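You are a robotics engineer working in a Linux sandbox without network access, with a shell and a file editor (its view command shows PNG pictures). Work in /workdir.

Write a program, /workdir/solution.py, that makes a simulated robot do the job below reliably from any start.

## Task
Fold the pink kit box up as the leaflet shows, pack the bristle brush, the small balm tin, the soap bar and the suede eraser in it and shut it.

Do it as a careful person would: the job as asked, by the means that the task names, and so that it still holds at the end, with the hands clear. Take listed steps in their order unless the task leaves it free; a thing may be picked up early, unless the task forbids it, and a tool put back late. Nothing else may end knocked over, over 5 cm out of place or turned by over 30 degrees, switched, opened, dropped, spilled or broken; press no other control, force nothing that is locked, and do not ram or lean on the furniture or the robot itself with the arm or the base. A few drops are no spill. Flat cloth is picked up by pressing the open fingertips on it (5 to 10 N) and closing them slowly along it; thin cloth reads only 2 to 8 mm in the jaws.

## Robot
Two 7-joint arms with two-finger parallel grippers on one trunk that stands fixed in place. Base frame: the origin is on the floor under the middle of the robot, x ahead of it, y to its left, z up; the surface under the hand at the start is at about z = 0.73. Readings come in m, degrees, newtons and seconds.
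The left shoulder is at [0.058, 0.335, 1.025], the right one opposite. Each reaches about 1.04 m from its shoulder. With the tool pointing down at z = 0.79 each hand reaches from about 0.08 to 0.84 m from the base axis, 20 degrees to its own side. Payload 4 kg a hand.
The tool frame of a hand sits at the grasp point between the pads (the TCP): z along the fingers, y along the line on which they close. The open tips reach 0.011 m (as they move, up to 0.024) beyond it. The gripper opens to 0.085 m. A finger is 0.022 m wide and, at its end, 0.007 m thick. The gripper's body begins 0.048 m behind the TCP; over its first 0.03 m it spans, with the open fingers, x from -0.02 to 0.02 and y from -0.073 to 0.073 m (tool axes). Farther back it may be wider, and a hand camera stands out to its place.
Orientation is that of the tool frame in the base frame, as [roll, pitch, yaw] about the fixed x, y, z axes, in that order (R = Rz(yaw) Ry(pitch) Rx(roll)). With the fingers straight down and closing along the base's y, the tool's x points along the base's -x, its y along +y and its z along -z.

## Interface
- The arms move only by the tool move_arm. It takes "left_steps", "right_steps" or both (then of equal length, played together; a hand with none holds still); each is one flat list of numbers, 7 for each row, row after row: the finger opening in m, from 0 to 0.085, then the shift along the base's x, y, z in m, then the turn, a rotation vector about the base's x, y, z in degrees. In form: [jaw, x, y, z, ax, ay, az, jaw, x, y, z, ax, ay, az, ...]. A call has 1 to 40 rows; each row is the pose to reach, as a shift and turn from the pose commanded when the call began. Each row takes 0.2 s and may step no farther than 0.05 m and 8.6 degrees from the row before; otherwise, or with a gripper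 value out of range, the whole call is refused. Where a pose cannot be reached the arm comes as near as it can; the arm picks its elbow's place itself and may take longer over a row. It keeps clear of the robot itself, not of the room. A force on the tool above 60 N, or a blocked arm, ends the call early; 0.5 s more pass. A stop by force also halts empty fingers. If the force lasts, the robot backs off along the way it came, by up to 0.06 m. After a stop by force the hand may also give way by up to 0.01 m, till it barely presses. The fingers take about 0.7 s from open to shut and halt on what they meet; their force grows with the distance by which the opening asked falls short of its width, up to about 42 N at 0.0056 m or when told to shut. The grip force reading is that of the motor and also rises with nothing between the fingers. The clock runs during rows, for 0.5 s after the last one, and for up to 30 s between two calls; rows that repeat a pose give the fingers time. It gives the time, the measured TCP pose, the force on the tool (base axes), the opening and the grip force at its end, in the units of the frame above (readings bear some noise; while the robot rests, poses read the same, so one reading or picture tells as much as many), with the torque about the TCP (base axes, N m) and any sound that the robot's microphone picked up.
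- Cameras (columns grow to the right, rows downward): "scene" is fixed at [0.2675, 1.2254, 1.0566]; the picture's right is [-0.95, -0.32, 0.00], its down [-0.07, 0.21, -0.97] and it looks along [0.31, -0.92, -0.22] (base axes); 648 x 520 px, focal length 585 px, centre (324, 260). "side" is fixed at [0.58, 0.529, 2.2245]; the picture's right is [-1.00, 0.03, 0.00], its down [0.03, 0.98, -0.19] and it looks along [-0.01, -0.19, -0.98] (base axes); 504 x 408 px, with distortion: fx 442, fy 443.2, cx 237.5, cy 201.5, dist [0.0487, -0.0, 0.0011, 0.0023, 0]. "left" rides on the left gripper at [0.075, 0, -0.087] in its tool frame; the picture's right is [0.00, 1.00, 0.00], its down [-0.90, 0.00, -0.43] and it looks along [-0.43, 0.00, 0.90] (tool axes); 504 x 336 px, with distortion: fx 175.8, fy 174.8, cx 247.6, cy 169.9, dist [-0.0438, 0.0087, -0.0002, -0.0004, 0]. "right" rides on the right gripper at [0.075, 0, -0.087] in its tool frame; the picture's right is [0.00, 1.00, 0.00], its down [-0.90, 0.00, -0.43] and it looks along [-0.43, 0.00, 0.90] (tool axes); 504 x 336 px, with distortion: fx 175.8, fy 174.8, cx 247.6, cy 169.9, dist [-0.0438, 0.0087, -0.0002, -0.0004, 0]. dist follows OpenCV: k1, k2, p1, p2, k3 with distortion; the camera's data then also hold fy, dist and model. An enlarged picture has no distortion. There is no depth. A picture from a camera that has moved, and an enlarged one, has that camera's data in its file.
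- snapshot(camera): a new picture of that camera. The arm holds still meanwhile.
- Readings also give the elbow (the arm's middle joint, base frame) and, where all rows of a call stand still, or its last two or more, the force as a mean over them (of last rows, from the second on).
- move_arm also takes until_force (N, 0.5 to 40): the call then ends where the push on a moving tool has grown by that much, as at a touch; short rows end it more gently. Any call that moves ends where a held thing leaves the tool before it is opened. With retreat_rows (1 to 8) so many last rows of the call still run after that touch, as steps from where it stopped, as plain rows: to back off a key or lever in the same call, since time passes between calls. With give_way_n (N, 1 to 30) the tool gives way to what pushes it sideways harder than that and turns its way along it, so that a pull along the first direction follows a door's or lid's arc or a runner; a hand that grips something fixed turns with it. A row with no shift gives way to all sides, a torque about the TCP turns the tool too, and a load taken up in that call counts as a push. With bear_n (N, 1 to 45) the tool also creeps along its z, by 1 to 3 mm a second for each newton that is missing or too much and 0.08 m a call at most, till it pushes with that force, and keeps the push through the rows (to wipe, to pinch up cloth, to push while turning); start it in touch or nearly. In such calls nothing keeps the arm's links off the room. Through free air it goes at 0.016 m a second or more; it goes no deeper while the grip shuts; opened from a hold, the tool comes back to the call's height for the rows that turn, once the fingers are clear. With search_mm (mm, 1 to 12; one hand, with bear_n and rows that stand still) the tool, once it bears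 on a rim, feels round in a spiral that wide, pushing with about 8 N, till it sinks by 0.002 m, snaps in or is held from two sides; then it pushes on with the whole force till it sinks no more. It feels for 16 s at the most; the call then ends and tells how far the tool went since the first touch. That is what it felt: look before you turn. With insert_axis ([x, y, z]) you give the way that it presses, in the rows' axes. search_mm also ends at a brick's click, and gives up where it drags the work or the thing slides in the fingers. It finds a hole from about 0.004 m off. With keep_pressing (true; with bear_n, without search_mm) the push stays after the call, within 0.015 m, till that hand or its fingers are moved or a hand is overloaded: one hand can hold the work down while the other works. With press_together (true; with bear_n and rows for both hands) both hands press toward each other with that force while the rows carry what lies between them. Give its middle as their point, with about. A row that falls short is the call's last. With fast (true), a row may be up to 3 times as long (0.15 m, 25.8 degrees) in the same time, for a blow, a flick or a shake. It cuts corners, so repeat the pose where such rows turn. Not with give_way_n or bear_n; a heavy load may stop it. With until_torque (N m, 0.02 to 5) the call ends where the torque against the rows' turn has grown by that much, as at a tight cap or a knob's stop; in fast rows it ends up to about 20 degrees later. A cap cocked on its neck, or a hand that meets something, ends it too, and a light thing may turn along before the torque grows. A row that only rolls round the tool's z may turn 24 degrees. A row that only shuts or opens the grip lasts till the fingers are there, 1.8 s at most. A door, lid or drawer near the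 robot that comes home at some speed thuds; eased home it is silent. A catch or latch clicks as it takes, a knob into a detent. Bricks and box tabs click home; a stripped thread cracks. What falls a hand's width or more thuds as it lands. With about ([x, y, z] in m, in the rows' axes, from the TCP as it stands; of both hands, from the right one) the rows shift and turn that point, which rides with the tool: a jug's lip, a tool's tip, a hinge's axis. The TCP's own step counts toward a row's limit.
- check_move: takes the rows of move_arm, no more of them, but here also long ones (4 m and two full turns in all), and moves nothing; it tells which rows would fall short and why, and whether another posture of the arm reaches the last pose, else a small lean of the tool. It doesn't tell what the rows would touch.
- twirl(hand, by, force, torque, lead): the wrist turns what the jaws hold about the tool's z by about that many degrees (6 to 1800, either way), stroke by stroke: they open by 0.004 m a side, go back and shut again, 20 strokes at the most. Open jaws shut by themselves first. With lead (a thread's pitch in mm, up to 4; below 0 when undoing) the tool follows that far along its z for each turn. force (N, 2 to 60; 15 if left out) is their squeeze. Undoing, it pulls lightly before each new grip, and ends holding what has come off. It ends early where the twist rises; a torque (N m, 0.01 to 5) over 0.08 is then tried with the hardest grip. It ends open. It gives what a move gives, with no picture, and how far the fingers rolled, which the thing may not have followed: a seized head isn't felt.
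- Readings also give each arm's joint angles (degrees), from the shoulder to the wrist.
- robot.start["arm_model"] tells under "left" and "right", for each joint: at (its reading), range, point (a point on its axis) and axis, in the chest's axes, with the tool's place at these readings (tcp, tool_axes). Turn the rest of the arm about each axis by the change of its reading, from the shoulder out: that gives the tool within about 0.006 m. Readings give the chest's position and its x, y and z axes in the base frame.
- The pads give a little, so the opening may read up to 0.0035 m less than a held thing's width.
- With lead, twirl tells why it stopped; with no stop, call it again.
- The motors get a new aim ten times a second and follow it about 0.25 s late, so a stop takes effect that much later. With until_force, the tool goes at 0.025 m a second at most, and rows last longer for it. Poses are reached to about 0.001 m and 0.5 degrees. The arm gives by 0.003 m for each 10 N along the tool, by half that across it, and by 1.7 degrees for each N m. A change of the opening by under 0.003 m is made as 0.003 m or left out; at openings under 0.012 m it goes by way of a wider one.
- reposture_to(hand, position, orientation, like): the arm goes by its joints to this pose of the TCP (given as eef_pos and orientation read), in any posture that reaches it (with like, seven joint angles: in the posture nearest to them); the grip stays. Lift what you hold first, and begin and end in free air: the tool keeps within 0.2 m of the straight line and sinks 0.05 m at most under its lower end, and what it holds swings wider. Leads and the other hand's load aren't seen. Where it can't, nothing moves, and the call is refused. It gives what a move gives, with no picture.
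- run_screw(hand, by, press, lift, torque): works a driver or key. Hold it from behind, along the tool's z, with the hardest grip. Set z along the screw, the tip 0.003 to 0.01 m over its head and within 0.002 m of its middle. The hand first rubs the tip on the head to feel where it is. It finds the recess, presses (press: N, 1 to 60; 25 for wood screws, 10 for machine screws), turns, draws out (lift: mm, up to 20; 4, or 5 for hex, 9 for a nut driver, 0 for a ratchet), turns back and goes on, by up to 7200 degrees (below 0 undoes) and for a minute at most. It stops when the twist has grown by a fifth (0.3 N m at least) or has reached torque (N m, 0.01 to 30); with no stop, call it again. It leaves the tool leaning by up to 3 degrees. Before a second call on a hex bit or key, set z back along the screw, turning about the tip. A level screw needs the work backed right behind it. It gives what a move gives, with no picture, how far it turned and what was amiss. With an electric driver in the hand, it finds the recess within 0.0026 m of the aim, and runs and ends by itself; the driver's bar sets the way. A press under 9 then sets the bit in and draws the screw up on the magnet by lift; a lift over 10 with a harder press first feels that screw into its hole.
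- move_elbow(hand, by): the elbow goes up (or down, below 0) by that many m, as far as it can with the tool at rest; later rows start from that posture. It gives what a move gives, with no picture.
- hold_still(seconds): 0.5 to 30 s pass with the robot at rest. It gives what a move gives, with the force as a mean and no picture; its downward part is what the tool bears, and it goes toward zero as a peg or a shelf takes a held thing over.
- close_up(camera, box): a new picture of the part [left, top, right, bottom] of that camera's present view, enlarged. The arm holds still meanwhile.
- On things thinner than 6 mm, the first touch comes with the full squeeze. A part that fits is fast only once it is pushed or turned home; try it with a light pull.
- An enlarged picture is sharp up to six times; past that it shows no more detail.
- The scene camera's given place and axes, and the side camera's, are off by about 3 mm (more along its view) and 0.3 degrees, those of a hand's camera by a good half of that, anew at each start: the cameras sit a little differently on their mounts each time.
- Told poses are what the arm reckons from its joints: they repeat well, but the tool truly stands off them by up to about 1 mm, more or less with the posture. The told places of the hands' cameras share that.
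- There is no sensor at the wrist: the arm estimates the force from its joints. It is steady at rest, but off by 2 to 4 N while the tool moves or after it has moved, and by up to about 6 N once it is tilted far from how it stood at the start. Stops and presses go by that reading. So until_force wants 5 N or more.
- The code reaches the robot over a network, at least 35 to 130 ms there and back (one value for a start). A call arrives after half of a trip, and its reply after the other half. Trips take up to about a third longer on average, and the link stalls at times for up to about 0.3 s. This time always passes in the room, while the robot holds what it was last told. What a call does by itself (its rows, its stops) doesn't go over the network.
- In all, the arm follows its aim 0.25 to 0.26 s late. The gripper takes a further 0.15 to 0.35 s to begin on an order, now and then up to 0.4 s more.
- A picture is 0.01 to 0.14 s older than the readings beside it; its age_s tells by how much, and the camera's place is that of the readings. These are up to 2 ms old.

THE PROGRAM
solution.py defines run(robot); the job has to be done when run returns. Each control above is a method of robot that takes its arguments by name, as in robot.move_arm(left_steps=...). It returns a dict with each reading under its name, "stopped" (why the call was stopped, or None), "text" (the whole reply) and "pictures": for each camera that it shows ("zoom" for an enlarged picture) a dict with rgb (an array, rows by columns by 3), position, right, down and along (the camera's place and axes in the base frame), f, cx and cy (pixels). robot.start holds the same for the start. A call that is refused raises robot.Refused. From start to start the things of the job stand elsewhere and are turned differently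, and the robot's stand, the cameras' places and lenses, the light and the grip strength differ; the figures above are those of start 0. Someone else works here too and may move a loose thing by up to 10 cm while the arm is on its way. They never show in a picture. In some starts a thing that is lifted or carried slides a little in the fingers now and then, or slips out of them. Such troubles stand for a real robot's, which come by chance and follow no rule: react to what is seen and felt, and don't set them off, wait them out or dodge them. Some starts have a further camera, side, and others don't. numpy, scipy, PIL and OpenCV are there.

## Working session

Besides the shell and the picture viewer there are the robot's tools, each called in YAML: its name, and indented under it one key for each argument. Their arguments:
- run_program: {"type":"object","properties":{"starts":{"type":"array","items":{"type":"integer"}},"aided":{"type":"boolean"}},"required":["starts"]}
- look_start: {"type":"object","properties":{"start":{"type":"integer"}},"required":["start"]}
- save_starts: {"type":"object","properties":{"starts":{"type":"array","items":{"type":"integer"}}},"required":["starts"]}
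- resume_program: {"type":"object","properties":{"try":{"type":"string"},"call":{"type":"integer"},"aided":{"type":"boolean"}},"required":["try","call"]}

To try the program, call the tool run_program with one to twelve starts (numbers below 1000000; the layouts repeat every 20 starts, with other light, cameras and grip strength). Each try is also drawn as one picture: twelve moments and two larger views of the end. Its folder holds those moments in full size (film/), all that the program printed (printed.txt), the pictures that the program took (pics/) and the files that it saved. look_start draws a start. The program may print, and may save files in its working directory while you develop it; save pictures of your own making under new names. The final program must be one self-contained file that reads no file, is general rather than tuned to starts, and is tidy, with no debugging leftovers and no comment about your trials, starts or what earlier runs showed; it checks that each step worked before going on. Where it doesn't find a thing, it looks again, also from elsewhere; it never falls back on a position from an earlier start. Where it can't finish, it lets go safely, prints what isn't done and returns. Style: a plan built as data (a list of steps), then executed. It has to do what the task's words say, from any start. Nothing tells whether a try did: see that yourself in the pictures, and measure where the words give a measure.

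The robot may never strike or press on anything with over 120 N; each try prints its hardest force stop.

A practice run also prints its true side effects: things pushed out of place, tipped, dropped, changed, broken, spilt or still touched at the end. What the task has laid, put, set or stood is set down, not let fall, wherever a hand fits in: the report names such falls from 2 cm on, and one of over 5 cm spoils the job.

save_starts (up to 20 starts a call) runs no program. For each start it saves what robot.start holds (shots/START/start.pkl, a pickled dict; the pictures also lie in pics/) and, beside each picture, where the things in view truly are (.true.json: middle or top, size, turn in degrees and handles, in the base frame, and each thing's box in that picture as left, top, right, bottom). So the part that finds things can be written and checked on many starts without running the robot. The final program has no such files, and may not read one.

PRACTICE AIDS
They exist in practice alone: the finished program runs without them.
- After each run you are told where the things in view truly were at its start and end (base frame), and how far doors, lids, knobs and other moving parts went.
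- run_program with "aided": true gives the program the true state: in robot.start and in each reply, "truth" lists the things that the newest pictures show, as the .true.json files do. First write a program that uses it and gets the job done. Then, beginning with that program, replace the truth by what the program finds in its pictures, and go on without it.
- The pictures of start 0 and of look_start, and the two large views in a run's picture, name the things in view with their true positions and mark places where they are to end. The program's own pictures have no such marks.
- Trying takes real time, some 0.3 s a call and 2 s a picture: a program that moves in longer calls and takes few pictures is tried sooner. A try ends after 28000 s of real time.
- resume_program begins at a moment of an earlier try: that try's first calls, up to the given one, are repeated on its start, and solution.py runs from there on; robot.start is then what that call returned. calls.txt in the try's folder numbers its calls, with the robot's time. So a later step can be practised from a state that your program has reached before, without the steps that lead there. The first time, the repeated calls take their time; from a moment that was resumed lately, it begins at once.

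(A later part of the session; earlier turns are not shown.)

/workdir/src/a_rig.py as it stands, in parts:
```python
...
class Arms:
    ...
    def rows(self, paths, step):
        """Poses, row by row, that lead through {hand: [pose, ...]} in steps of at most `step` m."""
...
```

run_program:
  starts: [370,371,372,373,374,375,376,377,378,379,380,381]
  aided: false

```text
start 370: the program ran to its end; ended at 644 s after 338 calls; force stops 0; side effects: none; picture: runs/132_start370/film.png
truly, at the start (base frame, m): pink kit box middle [0.466, 0.163, 0.731], turned -91.0 degrees; bristle brush middle [0.505, -0.16, 0.749], turned -90.0 degrees; pink kit box inside top [0.467, 0.163, 0.733], turned -91.0 degrees; small balm tin middle [0.43, -0.095, 0.748], turned -90.0 degrees; soap bar middle [0.425, -0.188, 0.748], turned -86.0 degrees; suede eraser middle [0.352, -0.13, 0.747], turned -95.0 degrees; goods board middle [0.43, -0.14, 0.734], turned -90.0 degrees; pink kit box right side middle [0.463, 0.047, 0.731], turned to 0.0 degrees (shut 90.0, open 0.0); pink kit box front wall middle [0.364, 0.166, 0.731], turned to -0.0 degrees (shut 90.0, open 0.0); pink kit box right front ear middle [0.36, 0.05, 0.731], turned to -0.0 degrees (shut 90.0, open 0.0); pink kit box wall top middle [0.337, 0.167, 0.731], turned to -0.0 degrees (shut 90.0, open 0.0); pink kit box back wall middle [0.567, 0.161, 0.731], turned to -0.0 degrees (shut 90.0, open 0.0); pink kit box inner wall middle [0.309, 0.167, 0.731], turned to 0.0 degrees (shut 90.0, open 0.0); pink kit box right back ear middle [0.563, 0.045, 0.731], turned to 0.0 degrees (shut 90.0, open 0.0); pink kit box left side middle [0.469, 0.28, 0.731], turned to 0.0 degrees (shut 90.0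, open 0.0); pink kit box left front ear middle [0.366, 0.282, 0.731], turned to -0.0 degrees (shut 90.0, open 0.0)
truly, at the end (base frame, m): pink kit box middle [0.381, 0.163, 0.731], turned -91.0 degrees; bristle brush middle [0.413, 0.195, 0.743], turned -91.0 degrees; pink kit box inside top [0.383, 0.163, 0.733], turned -91.0 degrees; small balm tin middle [0.358, 0.201, 0.742], turned -92.0 degrees; soap bar middle [0.359, 0.122, 0.742], turned -90.0 degrees; suede eraser middle [0.412, 0.115, 0.741], turned -91.0 degrees; pink kit box right lid wing middle [0.382, 0.075, 0.758], turned to 87.8 degrees (shut 90.0, open 0.0); pink kit box right side middle [0.38, 0.071, 0.756], turned to 89.5 degrees (shut 90.0, open 0.0); pink kit box lid middle [0.386, 0.163, 0.777], turned to 92.5 degrees (shut 90.0, open 0.0); pink kit box left lid wing middle [0.386, 0.251, 0.758], turned to 87.8 degrees (shut 90.0, open 0.0); pink kit box left back ear middle [0.456, 0.226, 0.756], turned to 90.1 degrees (shut 90.0, open 0.0); pink kit box left side middle [0.383, 0.255, 0.756], turned to 89.5 degrees (shut 90.0, open 0.0); pink kit box right back ear middle [0.453, 0.097, 0.756], turned to 89.9 degrees (shut 90.0, open 0.0); pink kit box wall top middle [0.308, 0.165, 0.781], turned to 86.7 degrees (shut 90.0, open 0.0); pink kit box right front ear middle [0.307, 0.102, 0.756], turned to 89.6 degrees (shut 90.0, open 0.0); pink kit box back wall middle [0.458, 0.161, 0.756], turned to 90.1 degrees (shut 90.0, open 0.0)
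truly, parts that move: pink kit box right side turns from 90 (shut) to 0 (open) degrees: 0 at the start, 0 to 137.1 on the way, 89.5 at the end; pink kit box front wall turns from 90 (shut) to 0 (open) degrees: -0 at the start, -0.1 to 90.7 on the way, 89.4 at the end; pink kit box right front ear turns from 90 (shut) to 0 (open) degrees: -0 at the start, -4.5 to 171.7 on the way, 89.6 at the end; pink kit box wall top turns from 90 (shut) to 0 (open) degrees: -0 at the start, -0 to 88.1 on the way, 86.7 at the end; pink kit box back wall turns from 90 (shut) to 0 (open) degrees: -0 at the start, -1.9 to 90.6 on the way, 90.1 at the end; pink kit box inner wall turns from 90 (shut) to 0 (open) degrees: 0 at the start, 0 to 135.6 on the way, 92.5 at the end; pink kit box right back ear turns from 90 (shut) to 0 (open) degrees: 0 at the start, -4.5 to 172 on the way, 89.9 at the end; pink kit box left side turns from 90 (shut) to 0 (open) degrees: 0 at the start, 0 to 136.2 on the way, 89.5 at the end
The box is folded, packed and shut.

start 371: the program ran to its end; ended at 620 s after 342 calls; force stops 0; side effects: none; picture: runs/132_start371/film.png
truly, at the start (base frame, m): pink kit box middle [0.435, 0.155, 0.731], turned -90.0 degrees; bristle brush middle [0.505, -0.16, 0.749], turned -90.0 degrees; pink kit box inside top [0.437, 0.155, 0.733], turned -90.0 degrees; small balm tin middle [0.43, -0.095, 0.748], turned -90.0 degrees; soap bar middle [0.425, -0.188, 0.748], turned -86.0 degrees; suede eraser middle [0.352, -0.13, 0.747], turned -95.0 degrees; pink kit box right side middle [0.435, 0.039, 0.731], turned to 0.0 degrees (shut 90.0, open 0.0); pink kit box back wall middle [0.537, 0.155, 0.731], turned to -0.0 degrees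 (shut 90.0, open 0.0); pink kit box front wall middle [0.334, 0.155, 0.731], turned to -0.0 degrees (shut 90.0, open 0.0); goods board middle [0.43, -0.14, 0.734], turned -90.0 degrees; pink kit box right back ear middle [0.536, 0.039, 0.731], turned to 0.0 degrees (shut 90.0, open 0.0); pink kit box right front ear middle [0.333, 0.039, 0.731], turned to -0.0 degrees (shut 90.0, open 0.0); pink kit box wall top middle [0.306, 0.155, 0.731], turned to -0.0 degrees (shut 90.0, open 0.0); pink kit box left side middle [0.435, 0.271, 0.731], turned to 0.0 degrees (shut 90.0, open 0.0); pink kit box inner wall middle [0.279, 0.155, 0.731], turned to 0.0 degrees (shut 90.0, open 0.0); pink kit box left back ear middle [0.536, 0.271, 0.731], turned to 0.0 degrees (shut 90.0, open 0.0)
truly, at the end (base frame, m): pink kit box middle [0.355, 0.154, 0.731], turned -91.0 degrees; bristle brush middle [0.386, 0.184, 0.743], turned -91.0 degrees; pink kit box inside top [0.357, 0.154, 0.733], turned -91.0 degrees; small balm tin middle [0.332, 0.192, 0.742], turned -93.0 degrees; soap bar middle [0.333, 0.114, 0.742], turned -90.0 degrees; suede eraser middle [0.386, 0.107, 0.741], turned -91.0 degrees; pink kit box right lid wing middle [0.357, 0.066, 0.758], turned to 87.8 degrees (shut 90.0, open 0.0); pink kit box right side middle [0.354, 0.062, 0.756], turned to 89.5 degrees (shut 90.0, open 0.0); pink kit box lid middle [0.36, 0.154, 0.777], turned to 92.6 degrees (shut 90.0, open 0.0); pink kit box left lid wing middle [0.359, 0.242, 0.758], turned to 87.8 degrees (shut 90.0, open 0.0); pink kit box left back ear middle [0.429, 0.217, 0.756], turned to 89.7 degrees (shut 90.0, open 0.0); pink kit box left side middle [0.356, 0.246, 0.756], turned to 89.5 degrees (shut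 90.0, open 0.0); pink kit box right back ear middle [0.428, 0.089, 0.756], turned to 89.7 degrees (shut 90.0, open 0.0); pink kit box wall top middle [0.282, 0.155, 0.781], turned to 87.0 degrees (shut 90.0, open 0.0); pink kit box right front ear middle [0.281, 0.092, 0.756], turned to 89.6 degrees (shut 90.0, open 0.0); pink kit box back wall middle [0.432, 0.153, 0.756], turned to 90.0 degrees (shut 90.0, open 0.0)
truly, parts that move: pink kit box right side turns from 90 (shut) to 0 (open) degrees: 0 at the start, 0 to 137.5 on the way, 89.5 at the end; pink kit box back wall turns from 90 (shut) to 0 (open) degrees: -0 at the start, -2.1 to 90.6 on the way, 90 at the end; pink kit box front wall turns from 90 (shut) to 0 (open) degrees: -0 at the start, -0.1 to 90.7 on the way, 89.4 at the end; pink kit box right back ear turns from 90 (shut) to 0 (open) degrees: 0 at the start, -5.3 to 172 on the way, 89.7 at the end; pink kit box right front ear turns from 90 (shut) to 0 (open) degrees: -0 at the start, -5.3 to 171.6 on the way, 89.6 at the end; pink kit box wall top turns from 90 (shut) to 0 (open) degrees: -0 at the start, -0 to 88.4 on the way, 87 at the end; pink kit box left side turns from 90 (shut) to 0 (open) degrees: 0 at the start, 0 to 136.7 on the way, 89.5 at the end; pink kit box inner wall turns from 90 (shut) to 0 (open) degrees: 0 at the start, 0 to 135.3 on the way, 92.2 at the end
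The box is folded, packed and shut.

start 372: the program ran to its end; ended at 684 s after 368 calls; force stops 0; side effects: none; picture: runs/132_start372/film.png
truly, at the start (base frame, m): pink kit box middle [0.498, 0.112, 0.731], turned -93.0 degrees; bristle brush middle [0.555, -0.21, 0.749], turned -90.0 degrees; pink kit box inside top [0.499, 0.112, 0.733], turned -93.0 degrees; small balm tin middle [0.48, -0.145, 0.748], turned -90.0 degrees; soap bar middle [0.475, -0.238, 0.748], turned -86.0 degrees; suede eraser middle [0.402, -0.18, 0.747], turned -95.0 degrees; goods board middle [0.48, -0.19, 0.734], turned -90.0 degrees; pink kit box front wall middle [0.397, 0.117, 0.731], turned to -0.0 degrees (shut 90.0, open 0.0); pink kit box wall top middle [0.369, 0.119, 0.731], turned to -0.0 degrees (shut 90.0, open 0.0); pink kit box inner wall middle [0.341, 0.12, 0.731], turned to 0.0 degrees (shut 90.0, open 0.0); pink kit box right side middle [0.492, -0.004, 0.731], turned to 0.0 degrees (shut 90.0, open 0.0); pink kit box left front ear middle [0.402, 0.233, 0.731], turned to -0.0 degrees (shut 90.0, open 0.0); pink kit box right front ear middle [0.389, 0.001, 0.731], turned to -0.0 degrees (shut 90.0, open 0.0); pink kit box left side middle [0.504, 0.228, 0.731], turned to 0.0 degrees (shut 90.0, open 0.0); pink kit box right back ear middle [0.592, -0.009, 0.731], turned to 0.0 degrees (shut 90.0, open 0.0); pink kit box back wall middle [0.599, 0.106, 0.731], turned to -0.0 degrees (shut 90.0, open 0.0)
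truly, at the end (base frame, m): pink kit box middle [0.414, 0.115, 0.731], turned -92.0 degrees; bristle brush middle [0.446, 0.146, 0.743], turned -92.0 degrees; pink kit box inside top [0.416, 0.115, 0.733], turned -92.0 degrees; small balm tin middle [0.393, 0.154, 0.742], turned -90.0 degrees; soap bar middle [0.391, 0.076, 0.742], turned -93.0 degrees; suede eraser middle [0.444, 0.066, 0.741], turned -92.0 degrees; pink kit box right lid wing middle [0.414, 0.028, 0.758], turned to 87.8 degrees (shut 90.0, open 0.0); pink kit box right side middle [0.41, 0.024, 0.756], turned to 89.5 degrees (shut 90.0, open 0.0); pink kit box lid middle [0.419, 0.115, 0.777], turned to 93.0 degrees (shut 90.0, open 0.0); pink kit box left lid wing middle [0.42, 0.203, 0.758], turned to 87.8 degrees (shut 90.0, open 0.0); pink kit box left back ear middle [0.49, 0.177, 0.756], turned to 89.6 degrees (shut 90.0, open 0.0); pink kit box left side middle [0.417, 0.207, 0.756], turned to 89.5 degrees (shut 90.0, open 0.0); pink kit box right back ear middle [0.485, 0.048, 0.756], turned to 89.6 degrees (shut 90.0, open 0.0); pink kit box wall top middle [0.34, 0.118, 0.781], turned to 86.1 degrees (shut 90.0, open 0.0); pink kit box right front ear middle [0.338, 0.056, 0.756], turned to 89.6 degrees (shut 90.0, open 0.0); pink kit box back wall middle [0.491, 0.112, 0.756], turned to 89.6 degrees (shut 90.0, open 0.0)
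truly, parts that move: pink kit box front wall turns from 90 (shut) to 0 (open) degrees: -0 at the start, -0.1 to 90.7 on the way, 89.4 at the end; pink kit box wall top turns from 90 (shut) to 0 (open) degrees: -0 at the start, -0 to 87.5 on the way, 86.1 at the end; pink kit box inner wall turns from 90 (shut) to 0 (open) degrees: 0 at the start, 0 to 134.8 on the way, 93 at the end; pink kit box right side turns from 90 (shut) to 0 (open) degrees: 0 at the start, 0 to 137.3 on the way, 89.5 at the end; pink kit box left front ear turns from 90 (shut) to 0 (open) degrees: -0 at the start, -4.2 to 172 on the way, 89.6 at the end; pink kit box right front ear turns from 90 (shut) to 0 (open) degrees: -0 at the start, -4.9 to 171.7 on the way, 89.6 at the end; pink kit box left side turns from 90 (shut) to 0 (open) degrees: 0 at the start, 0 to 137 on the way, 89.5 at the end; pink kit box right back ear turns from 90 (shut) to 0 (open) degrees: 0 at the start, -4.9 to 172 on the way, 89.6 at the end
pack the bristle brush: the bristle brush is not in the fingers
The box is folded, packed and shut.

start 373: the program ran to its end; ended at 621 s after 336 calls; force stops 0; side effects: none; picture: runs/132_start373/film.png
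truly, at the start (base frame, m): pink kit box middle [0.452, 0.161, 0.731], turned -92.0 degrees; bristle brush middle [0.505, -0.16, 0.749], turned -90.0 degrees; pink kit box inside top [0.454, 0.161, 0.733], turned -92.0 degrees; small balm tin middle [0.43, -0.095, 0.748], turned -90.0 degrees; soap bar middle [0.425, -0.188, 0.748], turned -86.0 degrees; suede eraser middle [0.352, -0.13, 0.747], turned -95.0 degrees; goods board middle [0.43, -0.14, 0.734], turned -90.0 degrees; pink kit box left side middle [0.455, 0.277, 0.731], turned to 0.0 degrees (shut 90.0, open 0.0); pink kit box left back ear middle [0.556, 0.274, 0.731], turned to 0.0 degrees (shut 90.0, open 0.0); pink kit box back wall middle [0.553, 0.159, 0.731], turned to -0.0 degrees (shut 90.0, open 0.0); pink kit box left front ear middle [0.353, 0.28, 0.731], turned to -0.0 degrees (shut 90.0, open 0.0); pink kit box front wall middle [0.351, 0.164, 0.731], turned to -0.0 degrees (shut 90.0, open 0.0); pink kit box left lid wing middle [0.655, 0.261, 0.731], turned to 0.0 degrees (shut 90.0, open 0.0); pink kit box lid middle [0.649, 0.156, 0.731], turned to 0.0 degrees (shut 90.0, open 0.0); pink kit box wall top middle [0.323, 0.165, 0.731], turned to -0.0 degrees (shut 90.0, open 0.0); pink kit box right side middle [0.449, 0.045, 0.731], turned to 0.0 degrees (shut 90.0, open 0.0)
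truly, at the end (base frame, m): pink kit box middle [0.37, 0.161, 0.731], turned -93.0 degrees; bristle brush middle [0.404, 0.192, 0.743], turned -93.0 degrees; pink kit box inside top [0.372, 0.161, 0.733], turned -93.0 degrees; small balm tin middle [0.349, 0.199, 0.742], turned -91.0 degrees; soap bar middle [0.349, 0.123, 0.742], turned -93.0 degrees; suede eraser middle [0.401, 0.113, 0.741], turned -93.0 degrees; pink kit box right lid wing middle [0.368, 0.074, 0.758], turned to 87.8 degrees (shut 90.0, open 0.0); pink kit box right side middle [0.365, 0.07, 0.756], turned to 89.5 degrees (shut 90.0, open 0.0); pink kit box lid middle [0.375, 0.161, 0.777], turned to 92.2 degrees (shut 90.0, open 0.0); pink kit box left lid wing middle [0.377, 0.249, 0.758], turned to 87.8 degrees (shut 90.0, open 0.0); pink kit box left back ear middle [0.446, 0.222, 0.756], turned to 91.0 degrees (shut 90.0, open 0.0); pink kit box left side middle [0.375, 0.253, 0.756], turned to 89.5 degrees (shut 90.0, open 0.0); pink kit box right back ear middle [0.44, 0.093, 0.756], turned to 89.9 degrees (shut 90.0, open 0.0); pink kit box wall top middle [0.297, 0.165, 0.781], turned to 87.3 degrees (shut 90.0, open 0.0); pink kit box right front ear middle [0.294, 0.103, 0.756], turned to 89.6 degrees (shut 90.0, open 0.0); pink kit box back wall middle [0.447, 0.157, 0.756], turned to 90.4 degrees (shut 90.0, open 0.0)
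truly, parts that move: pink kit box left side turns from 90 (shut) to 0 (open) degrees: 0 at the start, 0 to 136.8 on the way, 89.5 at the end; pink kit box left back ear turns from 90 (shut) to 0 (open) degrees: 0 at the start, -3.9 to 172 on the way, 91 at the end; pink kit box back wall turns from 90 (shut) to 0 (open) degrees: -0 at the start, -2.7 to 90.6 on the way, 90.4 at the end; pink kit box left front ear turns from 90 (shut) to 0 (open) degrees: -0 at the start, -3.9 to 171.8 on the way, 89.6 at the end; pink kit box front wall turns from 90 (shut) to 0 (open) degrees: -0 at the start, -0.1 to 90.7 on the way, 89.4 at the end; pink kit box left lid wing turns from 90 (shut) to 0 (open) degrees: 0 at the start, 0 to 94.2 on the way, 87.8 at the end; pink kit box lid turns from 90 (shut) to 0 (open) degrees: 0 at the start, 0 to 92.2 on the way, 92.2 at the end; pink kit box wall top turns from 90 (shut) to 0 (open) degrees: -0 at the start, -0 to 88.7 on the way, 87.3 at the end
The box is folded, packed and shut.

start 374: the program ran to its end; ended at 626 s after 339 calls; force stops 0; side effects: none; picture: runs/132_start374/film.png
truly, at the start (base frame, m): pink kit box middle [0.458, 0.115, 0.731], turned -85.0 degrees; bristle brush middle [0.505, -0.21, 0.749], turned -90.0 degrees; pink kit box inside top [0.459, 0.116, 0.733], turned -85.0 degrees; small balm tin middle [0.43, -0.145, 0.748], turned -90.0 degrees; soap bar middle [0.425, -0.238, 0.748], turned -86.0 degrees; suede eraser middle [0.352, -0.18, 0.747], turned -95.0 degrees; pink kit box back wall middle [0.559, 0.124, 0.731], turned to -0.0 degrees (shut 90.0, open 0.0); pink kit box right back ear middle [0.568, 0.008, 0.731], turned to 0.0 degrees (shut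 90.0, open 0.0); goods board middle [0.43, -0.19, 0.734], turned -90.0 degrees; pink kit box left back ear middle [0.548, 0.239, 0.731], turned to 0.0 degrees (shut 90.0, open 0.0); pink kit box lid middle [0.654, 0.132, 0.731], turned to 0.0 degrees (shut 90.0, open 0.0); pink kit box right side middle [0.467, 0.0, 0.731], turned to 0.0 degrees (shut 90.0, open 0.0); pink kit box left side middle [0.448, 0.231, 0.731], turned to 0.0 degrees (shut 90.0, open 0.0); pink kit box right lid wing middle [0.666, 0.027, 0.731], turned to 0.0 degrees (shut 90.0, open 0.0); pink kit box left lid wing middle [0.649, 0.237, 0.731], turned to 0.0 degrees (shut 90.0, open 0.0); pink kit box front wall middle [0.357, 0.107, 0.731], turned to -0.0 degrees (shut 90.0, open 0.0)
truly, at the end (base frame, m): pink kit box middle [0.373, 0.105, 0.731], turned -85.0 degrees; bristle brush middle [0.4, 0.14, 0.743], turned -84.0 degrees; pink kit box inside top [0.375, 0.105, 0.733], turned -85.0 degrees; small balm tin middle [0.343, 0.14, 0.742], turned -92.0 degrees; soap bar middle [0.355, 0.062, 0.742], turned -85.0 degrees; suede eraser middle [0.408, 0.061, 0.741], turned -85.0 degrees; pink kit box right lid wing middle [0.384, 0.018, 0.758], turned to 87.8 degrees (shut 90.0, open 0.0); pink kit box right side middle [0.382, 0.014, 0.756], turned to 89.5 degrees (shut 90.0, open 0.0); pink kit box lid middle [0.378, 0.105, 0.777], turned to 92.5 degrees (shut 90.0, open 0.0); pink kit box left lid wing middle [0.368, 0.192, 0.758], turned to 87.8 degrees (shut 90.0, open 0.0); pink kit box left back ear middle [0.44, 0.176, 0.756], turned to 89.6 degrees (shut 90.0, open 0.0); pink kit box left side middle [0.365, 0.196, 0.756], turned to 89.5 degrees (shut 90.0, open 0.0); pink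 kit box right back ear middle [0.452, 0.048, 0.756], turned to 89.6 degrees (shut 90.0, open 0.0); pink kit box wall top middle [0.3, 0.098, 0.781], turned to 87.0 degrees (shut 90.0, open 0.0); pink kit box right front ear middle [0.306, 0.036, 0.756], turned to 89.6 degrees (shut 90.0, open 0.0); pink kit box back wall middle [0.449, 0.112, 0.756], turned to 90.1 degrees (shut 90.0, open 0.0)
truly, parts that move: pink kit box back wall turns from 90 (shut) to 0 (open) degrees: -0 at the start, -2.4 to 90.6 on the way, 90.1 at the end; pink kit box right back ear turns from 90 (shut) to 0 (open) degrees: 0 at the start, -5.8 to 172 on the way, 89.6 at the end; pink kit box left back ear turns from 90 (shut) to 0 (open) degrees: 0 at the start, -5.2 to 172 on the way, 89.6 at the end; pink kit box lid turns from 90 (shut) to 0 (open) degrees: 0 at the start, 0 to 92.6 on the way, 92.5 at the end; pink kit box right side turns from 90 (shut) to 0 (open) degrees: 0 at the start, 0 to 137.9 on the way, 89.5 at the end; pink kit box left side turns from 90 (shut) to 0 (open) degrees: 0 at the start, 0 to 137.5 on the way, 89.5 at the end; pink kit box right lid wing turns from 90 (shut) to 0 (open) degrees: 0 at the start, 0 to 95.1 on the way, 87.8 at the end; pink kit box left lid wing turns from 90 (shut) to 0 (open) degrees: 0 at the start, 0 to 96.2 on the way, 87.8 at the end
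The box is folded, packed and shut.

start 375: the program ran to its end; ended at 608 s after 337 calls; force stops 0; side effects: none; picture: runs/132_start375/film.png
truly, at the start (base frame, m): pink kit box middle [0.439, 0.159, 0.731], turned -92.0 degrees; bristle brush middle [0.505, -0.16, 0.749], turned -90.0 degrees; pink kit box inside top [0.44, 0.159, 0.733], turned -92.0 degrees; small balm tin middle [0.43, -0.095, 0.748], turned -90.0 degrees; soap bar middle [0.425, -0.188, 0.748], turned -86.0 degrees; suede eraser middle [0.352, -0.13, 0.747], turned -95.0 degrees; pink kit box left back ear middle [0.543, 0.272, 0.731], turned to 0.0 degrees (shut 90.0, open 0.0); pink kit box left side middle [0.442, 0.276, 0.731], turned to 0.0 degrees (shut 90.0, open 0.0); pink kit box back wall middle [0.54, 0.156, 0.731], turned to -0.0 degrees (shut 90.0, open 0.0); pink kit box left lid wing middle [0.642, 0.259, 0.731], turned to 0.0 degrees (shut 90.0, open 0.0); pink kit box lid middle [0.636, 0.153, 0.731], turned to 0.0 degrees (shut 90.0, open 0.0); pink kit box left front ear middle [0.34, 0.279, 0.731], turned to -0.0 degrees (shut 90.0, open 0.0); goods board middle [0.43, -0.14, 0.734], turned -90.0 degrees; pink kit box front wall middle [0.338, 0.163, 0.731], turned to -0.0 degrees (shut 90.0, open 0.0); pink kit box right back ear middle [0.536, 0.04, 0.731], turned to 0.0 degrees (shut 90.0, open 0.0); pink kit box right side middle [0.435, 0.043, 0.731], turned to 0.0 degrees (shut 90.0, open 0.0)
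truly, at the end (base frame, m): pink kit box middle [0.355, 0.16, 0.731], turned -94.0 degrees; bristle brush middle [0.388, 0.191, 0.743], turned -94.0 degrees; pink kit box inside top [0.357, 0.16, 0.733], turned -94.0 degrees; small balm tin middle [0.334, 0.199, 0.742], turned -92.0 degrees; soap bar middle [0.332, 0.121, 0.742], turned -94.0 degrees; suede eraser middle [0.385, 0.11, 0.741], turned -94.0 degrees; pink kit box right lid wing middle [0.353, 0.073, 0.758], turned to 87.8 degrees (shut 90.0, open 0.0); pink kit box right side middle [0.35, 0.069, 0.756], turned to 89.5 degrees (shut 90.0, open 0.0); pink kit box lid middle [0.36, 0.16, 0.777], turned to 92.6 degrees (shut 90.0, open 0.0); pink kit box left lid wing middle [0.364, 0.248, 0.758], turned to 87.8 degrees (shut 90.0, open 0.0); pink kit box left back ear middle [0.433, 0.22, 0.756], turned to 89.6 degrees (shut 90.0, open 0.0); pink kit box left side middle [0.361, 0.252, 0.756], turned to 89.5 degrees (shut 90.0, open 0.0); pink kit box right back ear middle [0.425, 0.092, 0.756], turned to 89.6 degrees (shut 90.0, open 0.0); pink kit box wall top middle [0.282, 0.165, 0.781], turned to 87.0 degrees (shut 90.0, open 0.0); pink kit box right front ear middle [0.278, 0.103, 0.756], turned to 89.6 degrees (shut 90.0, open 0.0); pink kit box back wall middle [0.432, 0.155, 0.756], turned to 90.0 degrees (shut 90.0, open 0.0)
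truly, parts that move: pink kit box left back ear turns from 90 (shut) to 0 (open) degrees: 0 at the start, -4.8 to 172 on the way, 89.6 at the end; pink kit box left side turns from 90 (shut) to 0 (open) degrees: 0 at the start, 0 to 137.3 on the way, 89.5 at the end; pink kit box back wall turns from 90 (shut) to 0 (open) degrees: -0 at the start, -2.1 to 90.6 on the way, 90 at the end; pink kit box left lid wing turns from 90 (shut) to 0 (open) degrees: 0 at the start, 0 to 95.7 on the way, 87.8 at the end; pink kit box lid turns from 90 (shut) to 0 (open) degrees: 0 at the start, 0 to 92.7 on the way, 92.6 at the end; pink kit box left front ear turns from 90 (shut) to 0 (open) degrees: -0 at the start, -4.9 to 172 on the way, 89.6 at the end; pink kit box front wall turns from 90 (shut) to 0 (open) degrees: -0 at the start, -0.1 to 90.7 on the way, 89.4 at the end; pink kit box right back ear turns from 90 (shut) to 0 (open) degrees: 0 at the start, -4.3 to 172 on the way, 89.6 at the end
The box is folded, packed and shut.

start 376: the program ran to its end; ended at 636 s after 343 calls; force stops 0; side effects: none; picture: runs/132_start376/film.png
truly, at the start (base frame, m): pink kit box middle [0.435, 0.155, 0.731], turned -90.0 degrees; bristle brush middle [0.505, -0.16, 0.749], turned -90.0 degrees; pink kit box inside top [0.437, 0.155, 0.733], turned -90.0 degrees; small balm tin middle [0.43, -0.095, 0.748], turned -90.0 degrees; soap bar middle [0.425, -0.188, 0.748], turned -86.0 degrees; suede eraser middle [0.352, -0.13, 0.747], turned -95.0 degrees; pink kit box back wall middle [0.537, 0.155, 0.731], turned to -0.0 degrees (shut 90.0, open 0.0); pink kit box left back ear middle [0.536, 0.271, 0.731], turned to 0.0 degrees (shut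 90.0, open 0.0); pink kit box lid middle [0.633, 0.155, 0.731], turned to 0.0 degrees (shut 90.0, open 0.0); pink kit box right back ear middle [0.536, 0.039, 0.731], turned to 0.0 degrees (shut 90.0, open 0.0); pink kit box left side middle [0.435, 0.271, 0.731], turned to 0.0 degrees (shut 90.0, open 0.0); pink kit box left lid wing middle [0.636, 0.261, 0.731], turned to 0.0 degrees (shut 90.0, open 0.0); pink kit box right side middle [0.435, 0.039, 0.731], turned to 0.0 degrees (shut 90.0, open 0.0); pink kit box right lid wing middle [0.636, 0.05, 0.731], turned to 0.0 degrees (shut 90.0, open 0.0); pink kit box front wall middle [0.334, 0.155, 0.731], turned to -0.0 degrees (shut 90.0, open 0.0); goods board middle [0.43, -0.14, 0.734], turned -90.0 degrees
truly, at the end (base frame, m): pink kit box middle [0.355, 0.153, 0.731], turned -91.0 degrees; bristle brush middle [0.387, 0.185, 0.743], turned -91.0 degrees; pink kit box inside top [0.357, 0.153, 0.733], turned -91.0 degrees; small balm tin middle [0.332, 0.191, 0.742], turned -91.0 degrees; soap bar middle [0.333, 0.112, 0.742], turned -91.0 degrees; suede eraser middle [0.385, 0.105, 0.741], turned -91.0 degrees; pink kit box right lid wing middle [0.356, 0.065, 0.758], turned to 87.8 degrees (shut 90.0, open 0.0); pink kit box right side middle [0.354, 0.061, 0.756], turned to 89.5 degrees (shut 90.0, open 0.0); pink kit box lid middle [0.36, 0.153, 0.777], turned to 92.4 degrees (shut 90.0, open 0.0); pink kit box left lid wing middle [0.359, 0.241, 0.758], turned to 87.8 degrees (shut 90.0, open 0.0); pink kit box left back ear middle [0.43, 0.216, 0.756], turned to 89.7 degrees (shut 90.0, open 0.0); pink kit box left side middle [0.357, 0.245, 0.756], turned to 89.5 degrees (shut 90.0, open 0.0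); pink kit box right back ear middle [0.428, 0.088, 0.756], turned to 89.7 degrees (shut 90.0, open 0.0); pink kit box wall top middle [0.282, 0.154, 0.781], turned to 87.0 degrees (shut 90.0, open 0.0); pink kit box back wall middle [0.432, 0.152, 0.756], turned to 90.2 degrees (shut 90.0, open 0.0); pink kit box inner wall middle [0.286, 0.154, 0.757], turned to 92.2 degrees (shut 90.0, open 0.0)
truly, parts that move: pink kit box back wall turns from 90 (shut) to 0 (open) degrees: -0 at the start, -2.4 to 90.6 on the way, 90.2 at the end; pink kit box left back ear turns from 90 (shut) to 0 (open) degrees: 0 at the start, -4.5 to 172 on the way, 89.7 at the end; pink kit box lid turns from 90 (shut) to 0 (open) degrees: 0 at the start, 0 to 92.5 on the way, 92.4 at the end; pink kit box right back ear turns from 90 (shut) to 0 (open) degrees: 0 at the start, -5.1 to 172 on the way, 89.7 at the end; pink kit box left side turns from 90 (shut) to 0 (open) degrees: 0 at the start, 0 to 137.1 on the way, 89.5 at the end; pink kit box left lid wing turns from 90 (shut) to 0 (open) degrees: 0 at the start, 0 to 94.4 on the way, 87.8 at the end; pink kit box right side turns from 90 (shut) to 0 (open) degrees: 0 at the start, 0 to 137.4 on the way, 89.5 at the end; pink kit box right lid wing turns from 90 (shut) to 0 (open) degrees: 0 at the start, 0 to 94.2 on the way, 87.8 at the end
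The box is folded, packed and shut.

start 377: the program ran to its end; ended at 628 s after 352 calls; force stops 0; side effects: none; picture: runs/132_start377/film.png
truly, at the start (base frame, m): pink kit box middle [0.435, 0.155, 0.731], turned -90.0 degrees; bristle brush middle [0.505, -0.16, 0.749], turned -90.0 degrees; pink kit box inside top [0.437, 0.155, 0.733], turned -90.0 degrees; small balm tin middle [0.43, -0.095, 0.748], turned -90.0 degrees; soap bar middle [0.425, -0.188, 0.748], turned -86.0 degrees; suede eraser middle [0.352, -0.13, 0.747], turned -95.0 degrees; pink kit box left back ear middle [0.536, 0.271, 0.731], turned to 0.0 degrees (shut 90.0, open 0.0); pink kit box left side middle [0.435, 0.271, 0.731], turned to 0.0 degrees (shut 90.0, open 0.0); pink kit box back wall middle [0.537, 0.155, 0.731], turned to -0.0 degrees (shut 90.0, open 0.0); pink kit box left lid wing middle [0.636, 0.261, 0.731], turned to 0.0 degrees (shut 90.0, open 0.0); pink kit box lid middle [0.633, 0.155, 0.731], turned to 0.0 degrees (shut 90.0, open 0.0); pink kit box left front ear middle [0.333, 0.271, 0.731], turned to -0.0 degrees (shut 90.0, open 0.0); pink kit box front wall middle [0.334, 0.155, 0.731], turned to -0.0 degrees (shut 90.0, open 0.0); pink kit box right back ear middle [0.536, 0.039, 0.731], turned to 0.0 degrees (shut 90.0, open 0.0); pink kit box wall top middle [0.306, 0.155, 0.731], turned to -0.0 degrees (shut 90.0, open 0.0); pink kit box right side middle [0.435, 0.039, 0.731], turned to 0.0 degrees (shut 90.0, open 0.0)
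truly, at the end (base frame, m): pink kit box middle [0.35, 0.153, 0.731], turned -91.0 degrees; bristle brush middle [0.382, 0.185, 0.743], turned -91.0 degrees; pink kit box inside top [0.352, 0.153, 0.733], turned -91.0 degrees; small balm tin middle [0.326, 0.191, 0.742], turned -91.0 degrees; soap bar middle [0.328, 0.112, 0.742], turned -91.0 degrees; suede eraser middle [0.381, 0.106, 0.741], turned -91.0 degrees; pink kit box right lid wing middle [0.351, 0.065, 0.758], turned to 87.8 degrees (shut 90.0, open 0.0); pink kit box right side middle [0.349, 0.061, 0.756], turned to 89.5 degrees (shut 90.0, open 0.0); pink kit box lid middle [0.355, 0.153, 0.777], turned to 92.2 degrees (shut 90.0, open 0.0); pink kit box left lid wing middle [0.353, 0.241, 0.758], turned to 87.8 degrees (shut 90.0, open 0.0); pink kit box left back ear middle [0.423, 0.216, 0.756], turned to 90.8 degrees (shut 90.0, open 0.0); pink kit box left side middle [0.351, 0.245, 0.756], turned to 89.5 degrees (shut 90.0, open 0.0); pink kit box right back ear middle [0.422, 0.088, 0.756], turned to 90.7 degrees (shut 90.0, open 0.0); pink kit box wall top middle [0.276, 0.154, 0.781], turned to 87.9 degrees (shut 90.0, open 0.0); pink kit box right front ear middle [0.276, 0.091, 0.756], turned to 89.6 degrees (shut 90.0, open 0.0); pink kit box back wall middle [0.426, 0.152, 0.756], turned to 90.4 degrees (shut 90.0, open 0.0)
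truly, parts that move: pink kit box left back ear turns from 90 (shut) to 0 (open) degrees: 0 at the start, -4.4 to 172 on the way, 90.8 at the end; pink kit box left side turns from 90 (shut) to 0 (open) degrees: 0 at the start, 0 to 137 on the way, 89.5 at the end; pink kit box back wall turns from 90 (shut) to 0 (open) degrees: -0 at the start, -2.4 to 90.6 on the way, 90.4 at the end; pink kit box left lid wing turns from 90 (shut) to 0 (open) degrees: 0 at the start, 0 to 95.2 on the way, 87.8 at the end; pink kit box lid turns from 90 (shut) to 0 (open) degrees: 0 at the start, 0 to 92.2 on the way, 92.2 at the end; pink kit box left front ear turns from 90 (shut) to 0 (open) degrees: -0 at the start, -4.4 to 171.9 on the way, 89.6 at the end; pink kit box front wall turns from 90 (shut) to 0 (open) degrees: -0 at the start, -0.1 to 90.7 on the way, 89.4 at the end; pink kit box right back ear turns from 90 (shut) to 0 (open) degrees: 0 at the start, -5.1 to 172 on the way, 90.7 at the end
pack the soap bar: the soap bar is not in the fingers
The box is folded, packed and shut.

start 378: the program ran to its end; ended at 620 s after 341 calls; force stops 0; side effects: none; picture: runs/132_start378/film.png
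truly, at the start (base frame, m): pink kit box middle [0.456, 0.162, 0.731], turned -94.0 degrees; bristle brush middle [0.505, -0.16, 0.749], turned -90.0 degrees; pink kit box inside top [0.457, 0.162, 0.733], turned -94.0 degrees; small balm tin middle [0.43, -0.095, 0.748], turned -90.0 degrees; soap bar middle [0.425, -0.188, 0.748], turned -86.0 degrees; suede eraser middle [0.352, -0.13, 0.747], turned -95.0 degrees; pink kit box back wall middle [0.557, 0.155, 0.731], turned to -0.0 degrees (shut 90.0, open 0.0); pink kit box left side middle [0.464, 0.278, 0.731], turned to 0.0 degrees (shut 90.0, open 0.0); pink kit box left back ear middle [0.564, 0.27, 0.731], turned to 0.0 degrees (shut 90.0, open 0.0); pink kit box front wall middle [0.355, 0.169, 0.731], turned to -0.0 degrees (shut 90.0, open 0.0); pink kit box lid middle [0.652, 0.148, 0.731], turned to 0.0 degrees (shut 90.0, open 0.0); pink kit box left front ear middle [0.362, 0.285, 0.731], turned to -0.0 degrees (shut 90.0, open 0.0); pink kit box right side middle [0.447, 0.046, 0.731], turned to 0.0 degrees (shut 90.0, open 0.0); pink kit box left lid wing middle [0.663, 0.253, 0.731], turned to 0.0 degrees (shut 90.0, open 0.0); pink kit box right back ear middle [0.548, 0.039, 0.731], turned to 0.0 degrees (shut 90.0, open 0.0); pink kit box wall top middle [0.327, 0.171, 0.731], turned to -0.0 degrees (shut 90.0, open 0.0)
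truly, at the end (base frame, m): pink kit box middle [0.372, 0.167, 0.731], turned -94.0 degrees; bristle brush middle [0.405, 0.197, 0.743], turned -94.0 degrees; pink kit box inside top [0.374, 0.167, 0.733], turned -94.0 degrees; small balm tin middle [0.35, 0.207, 0.742], turned -90.0 degrees; soap bar middle [0.349, 0.13, 0.742], turned -94.0 degrees; suede eraser middle [0.401, 0.116, 0.741], turned -93.0 degrees; pink kit box right lid wing middle [0.369, 0.08, 0.758], turned to 87.8 degrees (shut 90.0, open 0.0); pink kit box right side middle [0.366, 0.076, 0.756], turned to 89.5 degrees (shut 90.0, open 0.0); pink kit box lid middle [0.377, 0.167, 0.777], turned to 92.3 degrees (shut 90.0, open 0.0); pink kit box left lid wing middle [0.38, 0.255, 0.758], turned to 87.8 degrees (shut 90.0, open 0.0); pink kit box left back ear middle [0.449, 0.227, 0.756], turned to 89.8 degrees (shut 90.0, open 0.0); pink kit box left side middle [0.378, 0.259, 0.756], turned to 89.5 degrees (shut 90.0, open 0.0); pink kit box right back ear middle [0.441, 0.099, 0.756], turned to 89.8 degrees (shut 90.0, open 0.0); pink kit box wall top middle [0.299, 0.172, 0.781], turned to 87.8 degrees (shut 90.0, open 0.0); pink kit box right front ear middle [0.295, 0.11, 0.756], turned to 89.6 degrees (shut 90.0, open 0.0); pink kit box back wall middle [0.448, 0.163, 0.756], turned to 90.3 degrees (shut 90.0, open 0.0)
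truly, parts that move: pink kit box back wall turns from 90 (shut) to 0 (open) degrees: -0 at the start, -2.9 to 90.6 on the way, 90.3 at the end; pink kit box left side turns from 90 (shut) to 0 (open) degrees: 0 at the start, 0 to 137 on the way, 89.5 at the end; pink kit box left back ear turns from 90 (shut) to 0 (open) degrees: 0 at the start, -4.4 to 172 on the way, 89.8 at the end; pink kit box front wall turns from 90 (shut) to 0 (open) degrees: -0 at the start, -0.1 to 90.7 on the way, 89.4 at the end; pink kit box lid turns from 90 (shut) to 0 (open) degrees: 0 at the start, 0 to 92.3 on the way, 92.3 at the end; pink kit box left front ear turns from 90 (shut) to 0 (open) degrees: -0 at the start, -4.4 to 171.5 on the way, 89.6 at the end; pink kit box right side turns from 90 (shut) to 0 (open) degrees: 0 at the start, 0 to 137.3 on the way, 89.5 at the end; pink kit box left lid wing turns from 90 (shut) to 0 (open) degrees: 0 at the start, 0 to 94.4 on the way, 87.8 at the end
The box is folded, packed and shut.

start 379: the program ran to its end; ended at 662 s after 356 calls; force stops 0; side effects: none; picture: runs/132_start379/film.png
truly, at the start (base frame, m): pink kit box middle [0.435, 0.155, 0.731], turned -90.0 degrees; bristle brush middle [0.505, -0.16, 0.749], turned -90.0 degrees; pink kit box inside top [0.437, 0.155, 0.733], turned -90.0 degrees; small balm tin middle [0.43, -0.095, 0.748], turned -90.0 degrees; soap bar middle [0.425, -0.188, 0.748], turned -86.0 degrees; suede eraser middle [0.352, -0.13, 0.747], turned -95.0 degrees; pink kit box back wall middle [0.537, 0.155, 0.731], turned to -0.0 degrees (shut 90.0, open 0.0); pink kit box left back ear middle [0.536, 0.271, 0.731], turned to 0.0 degrees (shut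 90.0, open 0.0); pink kit box left side middle [0.435, 0.271, 0.731], turned to 0.0 degrees (shut 90.0, open 0.0); pink kit box lid middle [0.633, 0.155, 0.731], turned to 0.0 degrees (shut 90.0, open 0.0); pink kit box left lid wing middle [0.636, 0.261, 0.731], turned to 0.0 degrees (shut 90.0, open 0.0); goods board middle [0.43, -0.14, 0.734], turned -90.0 degrees; pink kit box right back ear middle [0.536, 0.039, 0.731], turned to 0.0 degrees (shut 90.0, open 0.0); pink kit box front wall middle [0.334, 0.155, 0.731], turned to -0.0 degrees (shut 90.0, open 0.0); pink kit box right side middle [0.435, 0.039, 0.731], turned to 0.0 degrees (shut 90.0, open 0.0); pink kit box left front ear middle [0.333, 0.271, 0.731], turned to -0.0 degrees (shut 90.0, open 0.0)
truly, at the end (base frame, m): pink kit box middle [0.35, 0.153, 0.731], turned -90.0 degrees; bristle brush middle [0.382, 0.184, 0.743], turned -91.0 degrees; pink kit box inside top [0.352, 0.153, 0.733], turned -90.0 degrees; small balm tin middle [0.326, 0.19, 0.742], turned -90.0 degrees; soap bar middle [0.329, 0.113, 0.742], turned -90.0 degrees; suede eraser middle [0.381, 0.105, 0.741], turned -90.0 degrees; pink kit box right lid wing middle [0.353, 0.065, 0.758], turned to 87.8 degrees (shut 90.0, open 0.0); pink kit box right side middle [0.35, 0.061, 0.756], turned to 89.5 degrees (shut 90.0, open 0.0); pink kit box lid middle [0.355, 0.153, 0.777], turned to 92.3 degrees (shut 90.0, open 0.0); pink kit box left lid wing middle [0.353, 0.241, 0.758], turned to 87.8 degrees (shut 90.0, open 0.0); pink kit box left back ear middle [0.424, 0.217, 0.756], turned to 89.8 degrees (shut 90.0, open 0.0); pink kit box left side middle [0.351, 0.245, 0.756], turned to 89.5 degrees (shut 90.0, open 0.0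); pink kit box right back ear middle [0.423, 0.088, 0.756], turned to 89.8 degrees (shut 90.0, open 0.0); pink kit box wall top middle [0.277, 0.153, 0.781], turned to 87.4 degrees (shut 90.0, open 0.0); pink kit box right front ear middle [0.277, 0.091, 0.756], turned to 89.6 degrees (shut 90.0, open 0.0); pink kit box back wall middle [0.427, 0.153, 0.756], turned to 90.3 degrees (shut 90.0, open 0.0)
truly, parts that move: pink kit box back wall turns from 90 (shut) to 0 (open) degrees: -0 at the start, -3.3 to 90.6 on the way, 90.3 at the end; pink kit box left back ear turns from 90 (shut) to 0 (open) degrees: 0 at the start, -4.9 to 172 on the way, 89.8 at the end; pink kit box left side turns from 90 (shut) to 0 (open) degrees: 0 at the start, 0 to 137.3 on the way, 89.5 at the end; pink kit box lid turns from 90 (shut) to 0 (open) degrees: 0 at the start, 0 to 92.3 on the way, 92.3 at the end; pink kit box left lid wing turns from 90 (shut) to 0 (open) degrees: 0 at the start, 0 to 94.3 on the way, 87.8 at the end; pink kit box right back ear turns from 90 (shut) to 0 (open) degrees: 0 at the start, -4.7 to 172 on the way, 89.8 at the end; pink kit box front wall turns from 90 (shut) to 0 (open) degrees: -0 at the start, -0.1 to 90.7 on the way, 89.4 at the end; pink kit box right side turns from 90 (shut) to 0 (open) degrees: 0 at the start, 0 to 137.2 on the way, 89.5 at the end
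pack the small balm tin: the small balm tin is not in the fingers
The box is folded, packed and shut.

start 380: the program ran to its end; ended at 651 s after 344 calls; force stops 0; side effects: none; picture: runs/132_start380/film.png
truly, at the start (base frame, m): pink kit box middle [0.499, 0.218, 0.731], turned -90.0 degrees; bristle brush middle [0.555, -0.11, 0.749], turned -90.0 degrees; pink kit box inside top [0.501, 0.218, 0.733], turned -90.0 degrees; small balm tin middle [0.48, -0.045, 0.748], turned -90.0 degrees; soap bar middle [0.475, -0.138, 0.748], turned -86.0 degrees; suede eraser middle [0.402, -0.08, 0.747], turned -95.0 degrees; goods board middle [0.48, -0.09, 0.734], turned -90.0 degrees; pink kit box front wall middle [0.398, 0.219, 0.731], turned to -0.0 degrees (shut 90.0, open 0.0); pink kit box wall top middle [0.37, 0.219, 0.731], turned to -0.0 degrees (shut 90.0, open 0.0); pink kit box inner wall middle [0.342, 0.219, 0.731], turned to 0.0 degrees (shut 90.0, open 0.0); pink kit box right front ear middle [0.396, 0.103, 0.731], turned to -0.0 degrees (shut 90.0, open 0.0); pink kit box right side middle [0.498, 0.102, 0.731], turned to 0.0 degrees (shut 90.0, open 0.0); pink kit box left front ear middle [0.397, 0.335, 0.731], turned to -0.0 degrees (shut 90.0, open 0.0); pink kit box left side middle [0.5, 0.335, 0.731], turned to 0.0 degrees (shut 90.0, open 0.0); pink kit box back wall middle [0.6, 0.218, 0.731], turned to -0.0 degrees (shut 90.0, open 0.0); pink kit box right back ear middle [0.599, 0.102, 0.731], turned to 0.0 degrees (shut 90.0, open 0.0)
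truly, at the end (base frame, m): pink kit box middle [0.415, 0.22, 0.731], turned -89.0 degrees; bristle brush middle [0.446, 0.252, 0.743], turned -89.0 degrees; pink kit box inside top [0.417, 0.22, 0.733], turned -89.0 degrees; soap bar middle [0.395, 0.179, 0.742], turned -89.0 degrees; suede eraser middle [0.447, 0.173, 0.741], turned -89.0 degrees; pink kit box right lid wing middle [0.42, 0.132, 0.758], turned to 87.8 degrees (shut 90.0, open 0.0); pink kit box right side middle [0.417, 0.128, 0.756], turned to 89.5 degrees (shut 90.0, open 0.0); pink kit box lid middle [0.42, 0.22, 0.777], turned to 92.4 degrees (shut 90.0, open 0.0); pink kit box left back ear middle [0.487, 0.285, 0.756], turned to 89.8 degrees (shut 90.0, open 0.0); pink kit box left lid wing middle [0.416, 0.307, 0.758], turned to 87.8 degrees (shut 90.0, open 0.0); pink kit box left side middle [0.414, 0.311, 0.756], turned to 89.5 degrees (shut 90.0, open 0.0); pink kit box right back ear middle [0.49, 0.157, 0.756], turned to 89.8 degrees (shut 90.0, open 0.0); pink kit box wall top middle [0.342, 0.218, 0.781], turned to 86.5 degrees (shut 90.0, open 0.0); pink kit box right front ear middle [0.343, 0.156, 0.756], turned to 89.6 degrees (shut 90.0, open 0.0); pink kit box back wall middle [0.492, 0.221, 0.756], turned to 90.2 degrees (shut 90.0, open 0.0); pink kit box inner wall middle [0.346, 0.218, 0.757], turned to 92.7 degrees (shut 90.0, open 0.0)
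truly, parts that move: pink kit box front wall turns from 90 (shut) to 0 (open) degrees: -0 at the start, -0.1 to 90.7 on the way, 89.4 at the end; pink kit box wall top turns from 90 (shut) to 0 (open) degrees: -0 at the start, -0 to 88 on the way, 86.5 at the end; pink kit box inner wall turns from 90 (shut) to 0 (open) degrees: 0 at the start, 0 to 137.3 on the way, 92.7 at the end; pink kit box right front ear turns from 90 (shut) to 0 (open) degrees: -0 at the start, -5.8 to 172 on the way, 89.6 at the end; pink kit box right side turns from 90 (shut) to 0 (open) degrees: 0 at the start, 0 to 137.8 on the way, 89.5 at the end; pink kit box left front ear turns from 90 (shut) to 0 (open) degrees: -0 at the start, -3.1 to 171.8 on the way, 89.6 at the end; pink kit box left side turns from 90 (shut) to 0 (open) degrees: 0 at the start, 0 to 136.3 on the way, 89.5 at the end; pink kit box back wall turns from 90 (shut) to 0 (open) degrees: -0 at the start, -2 to 90.6 on the way, 90.2 at the end
The box is folded, packed and shut.

start 381: the program ran to its end; ended at 635 s after 338 calls; force stops 0; side effects: none; picture: runs/132_start381/film.png
truly, at the start (base frame, m): pink kit box middle [0.435, 0.155, 0.731], turned -90.0 degrees; bristle brush middle [0.505, -0.16, 0.749], turned -90.0 degrees; pink kit box inside top [0.437, 0.155, 0.733], turned -90.0 degrees; small balm tin middle [0.43, -0.095, 0.748], turned -90.0 degrees; soap bar middle [0.425, -0.188, 0.748], turned -86.0 degrees; suede eraser middle [0.352, -0.13, 0.747], turned -95.0 degrees; goods board middle [0.43, -0.14, 0.734], turned -90.0 degrees; pink kit box back wall middle [0.537, 0.155, 0.731], turned to -0.0 degrees (shut 90.0, open 0.0); pink kit box left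 back ear middle [0.536, 0.271, 0.731], turned to 0.0 degrees (shut 90.0, open 0.0); pink kit box left side middle [0.435, 0.271, 0.731], turned to 0.0 degrees (shut 90.0, open 0.0); pink kit box lid middle [0.633, 0.155, 0.731], turned to 0.0 degrees (shut 90.0, open 0.0); pink kit box left lid wing middle [0.636, 0.261, 0.731], turned to 0.0 degrees (shut 90.0, open 0.0); pink kit box right back ear middle [0.536, 0.039, 0.731], turned to 0.0 degrees (shut 90.0, open 0.0); pink kit box right side middle [0.435, 0.039, 0.731], turned to 0.0 degrees (shut 90.0, open 0.0); pink kit box front wall middle [0.334, 0.155, 0.731], turned to -0.0 degrees (shut 90.0, open 0.0); pink kit box left front ear middle [0.333, 0.271, 0.731], turned to -0.0 degrees (shut 90.0, open 0.0)
truly, at the end (base frame, m): pink kit box middle [0.348, 0.153, 0.731], turned -92.0 degrees; bristle brush middle [0.381, 0.184, 0.743], turned -93.0 degrees; pink kit box inside top [0.35, 0.153, 0.733], turned -92.0 degrees; small balm tin middle [0.325, 0.192, 0.742], turned -91.0 degrees; soap bar middle [0.326, 0.114, 0.742], turned -92.0 degrees; suede eraser middle [0.378, 0.104, 0.741], turned -93.0 degrees; pink kit box right lid wing middle [0.347, 0.065, 0.758], turned to 87.8 degrees (shut 90.0, open 0.0); pink kit box right side middle [0.344, 0.061, 0.756], turned to 89.5 degrees (shut 90.0, open 0.0); pink kit box lid middle [0.353, 0.152, 0.777], turned to 92.3 degrees (shut 90.0, open 0.0); pink kit box left lid wing middle [0.354, 0.24, 0.758], turned to 87.8 degrees (shut 90.0, open 0.0); pink kit box left back ear middle [0.424, 0.214, 0.756], turned to 89.8 degrees (shut 90.0, open 0.0); pink kit box left side middle [0.352, 0.244, 0.756], turned to 89.5 degrees (shut 90.0, open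 0.0); pink kit box right back ear middle [0.419, 0.085, 0.756], turned to 89.8 degrees (shut 90.0, open 0.0); pink kit box wall top middle [0.275, 0.156, 0.781], turned to 86.1 degrees (shut 90.0, open 0.0); pink kit box right front ear middle [0.272, 0.093, 0.756], turned to 89.6 degrees (shut 90.0, open 0.0); pink kit box back wall middle [0.424, 0.149, 0.756], turned to 90.3 degrees (shut 90.0, open 0.0)
truly, parts that move: pink kit box back wall turns from 90 (shut) to 0 (open) degrees: -0 at the start, -2 to 90.6 on the way, 90.3 at the end; pink kit box left back ear turns from 90 (shut) to 0 (open) degrees: 0 at the start, -4.2 to 172 on the way, 89.8 at the end; pink kit box left side turns from 90 (shut) to 0 (open) degrees: 0 at the start, 0 to 136.9 on the way, 89.5 at the end; pink kit box lid turns from 90 (shut) to 0 (open) degrees: 0 at the start, 0 to 92.3 on the way, 92.3 at the end; pink kit box left lid wing turns from 90 (shut) to 0 (open) degrees: 0 at the start, 0 to 94.7 on the way, 87.8 at the end; pink kit box right back ear turns from 90 (shut) to 0 (open) degrees: 0 at the start, -4.8 to 172 on the way, 89.8 at the end; pink kit box right side turns from 90 (shut) to 0 (open) degrees: 0 at the start, 0 to 137.2 on the way, 89.5 at the end; pink kit box front wall turns from 90 (shut) to 0 (open) degrees: -0 at the start, -0.1 to 90.7 on the way, 89.4 at the end
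The box is folded, packed and shut.
```

```bash
cd /workdir && ls runs/132_start380/pics | grep png | tail -12; cat > endcheck.py <<'E'
import sys,glob,cv2,numpy as np
out=sys.argv[1]; rows=[]
for d in sys.argv[2:]:
    P=sorted(glob.glob(d+'/pics/*.png'))
    a=cv2.imread(P[-7])[0:250,127:377]; b=cv2.imread(P[-2])[0:250,127:377]
    im=np.hstack([a,b]); cv2.putText(im,d.split('start')[1],(4,16),0,0.55,(0,255,255),2); rows.append(im)
while len(rows)%3: rows.append(rows[0]*0)
cv2.imwrite(out,np.vstack([np.hstack(rows[i:i+3]) for i in range(0,len(rows),3)]))
E
python3 endcheck.py /workdir/check_132.png runs/132_start3*
```

```text
323_right.png
325_right.png
331_right.png
335_left.png
336_right.png
338_right.png
359_left.png
360_right.png
380_left.png
381_right.png
388_left.png
389_right.png
```

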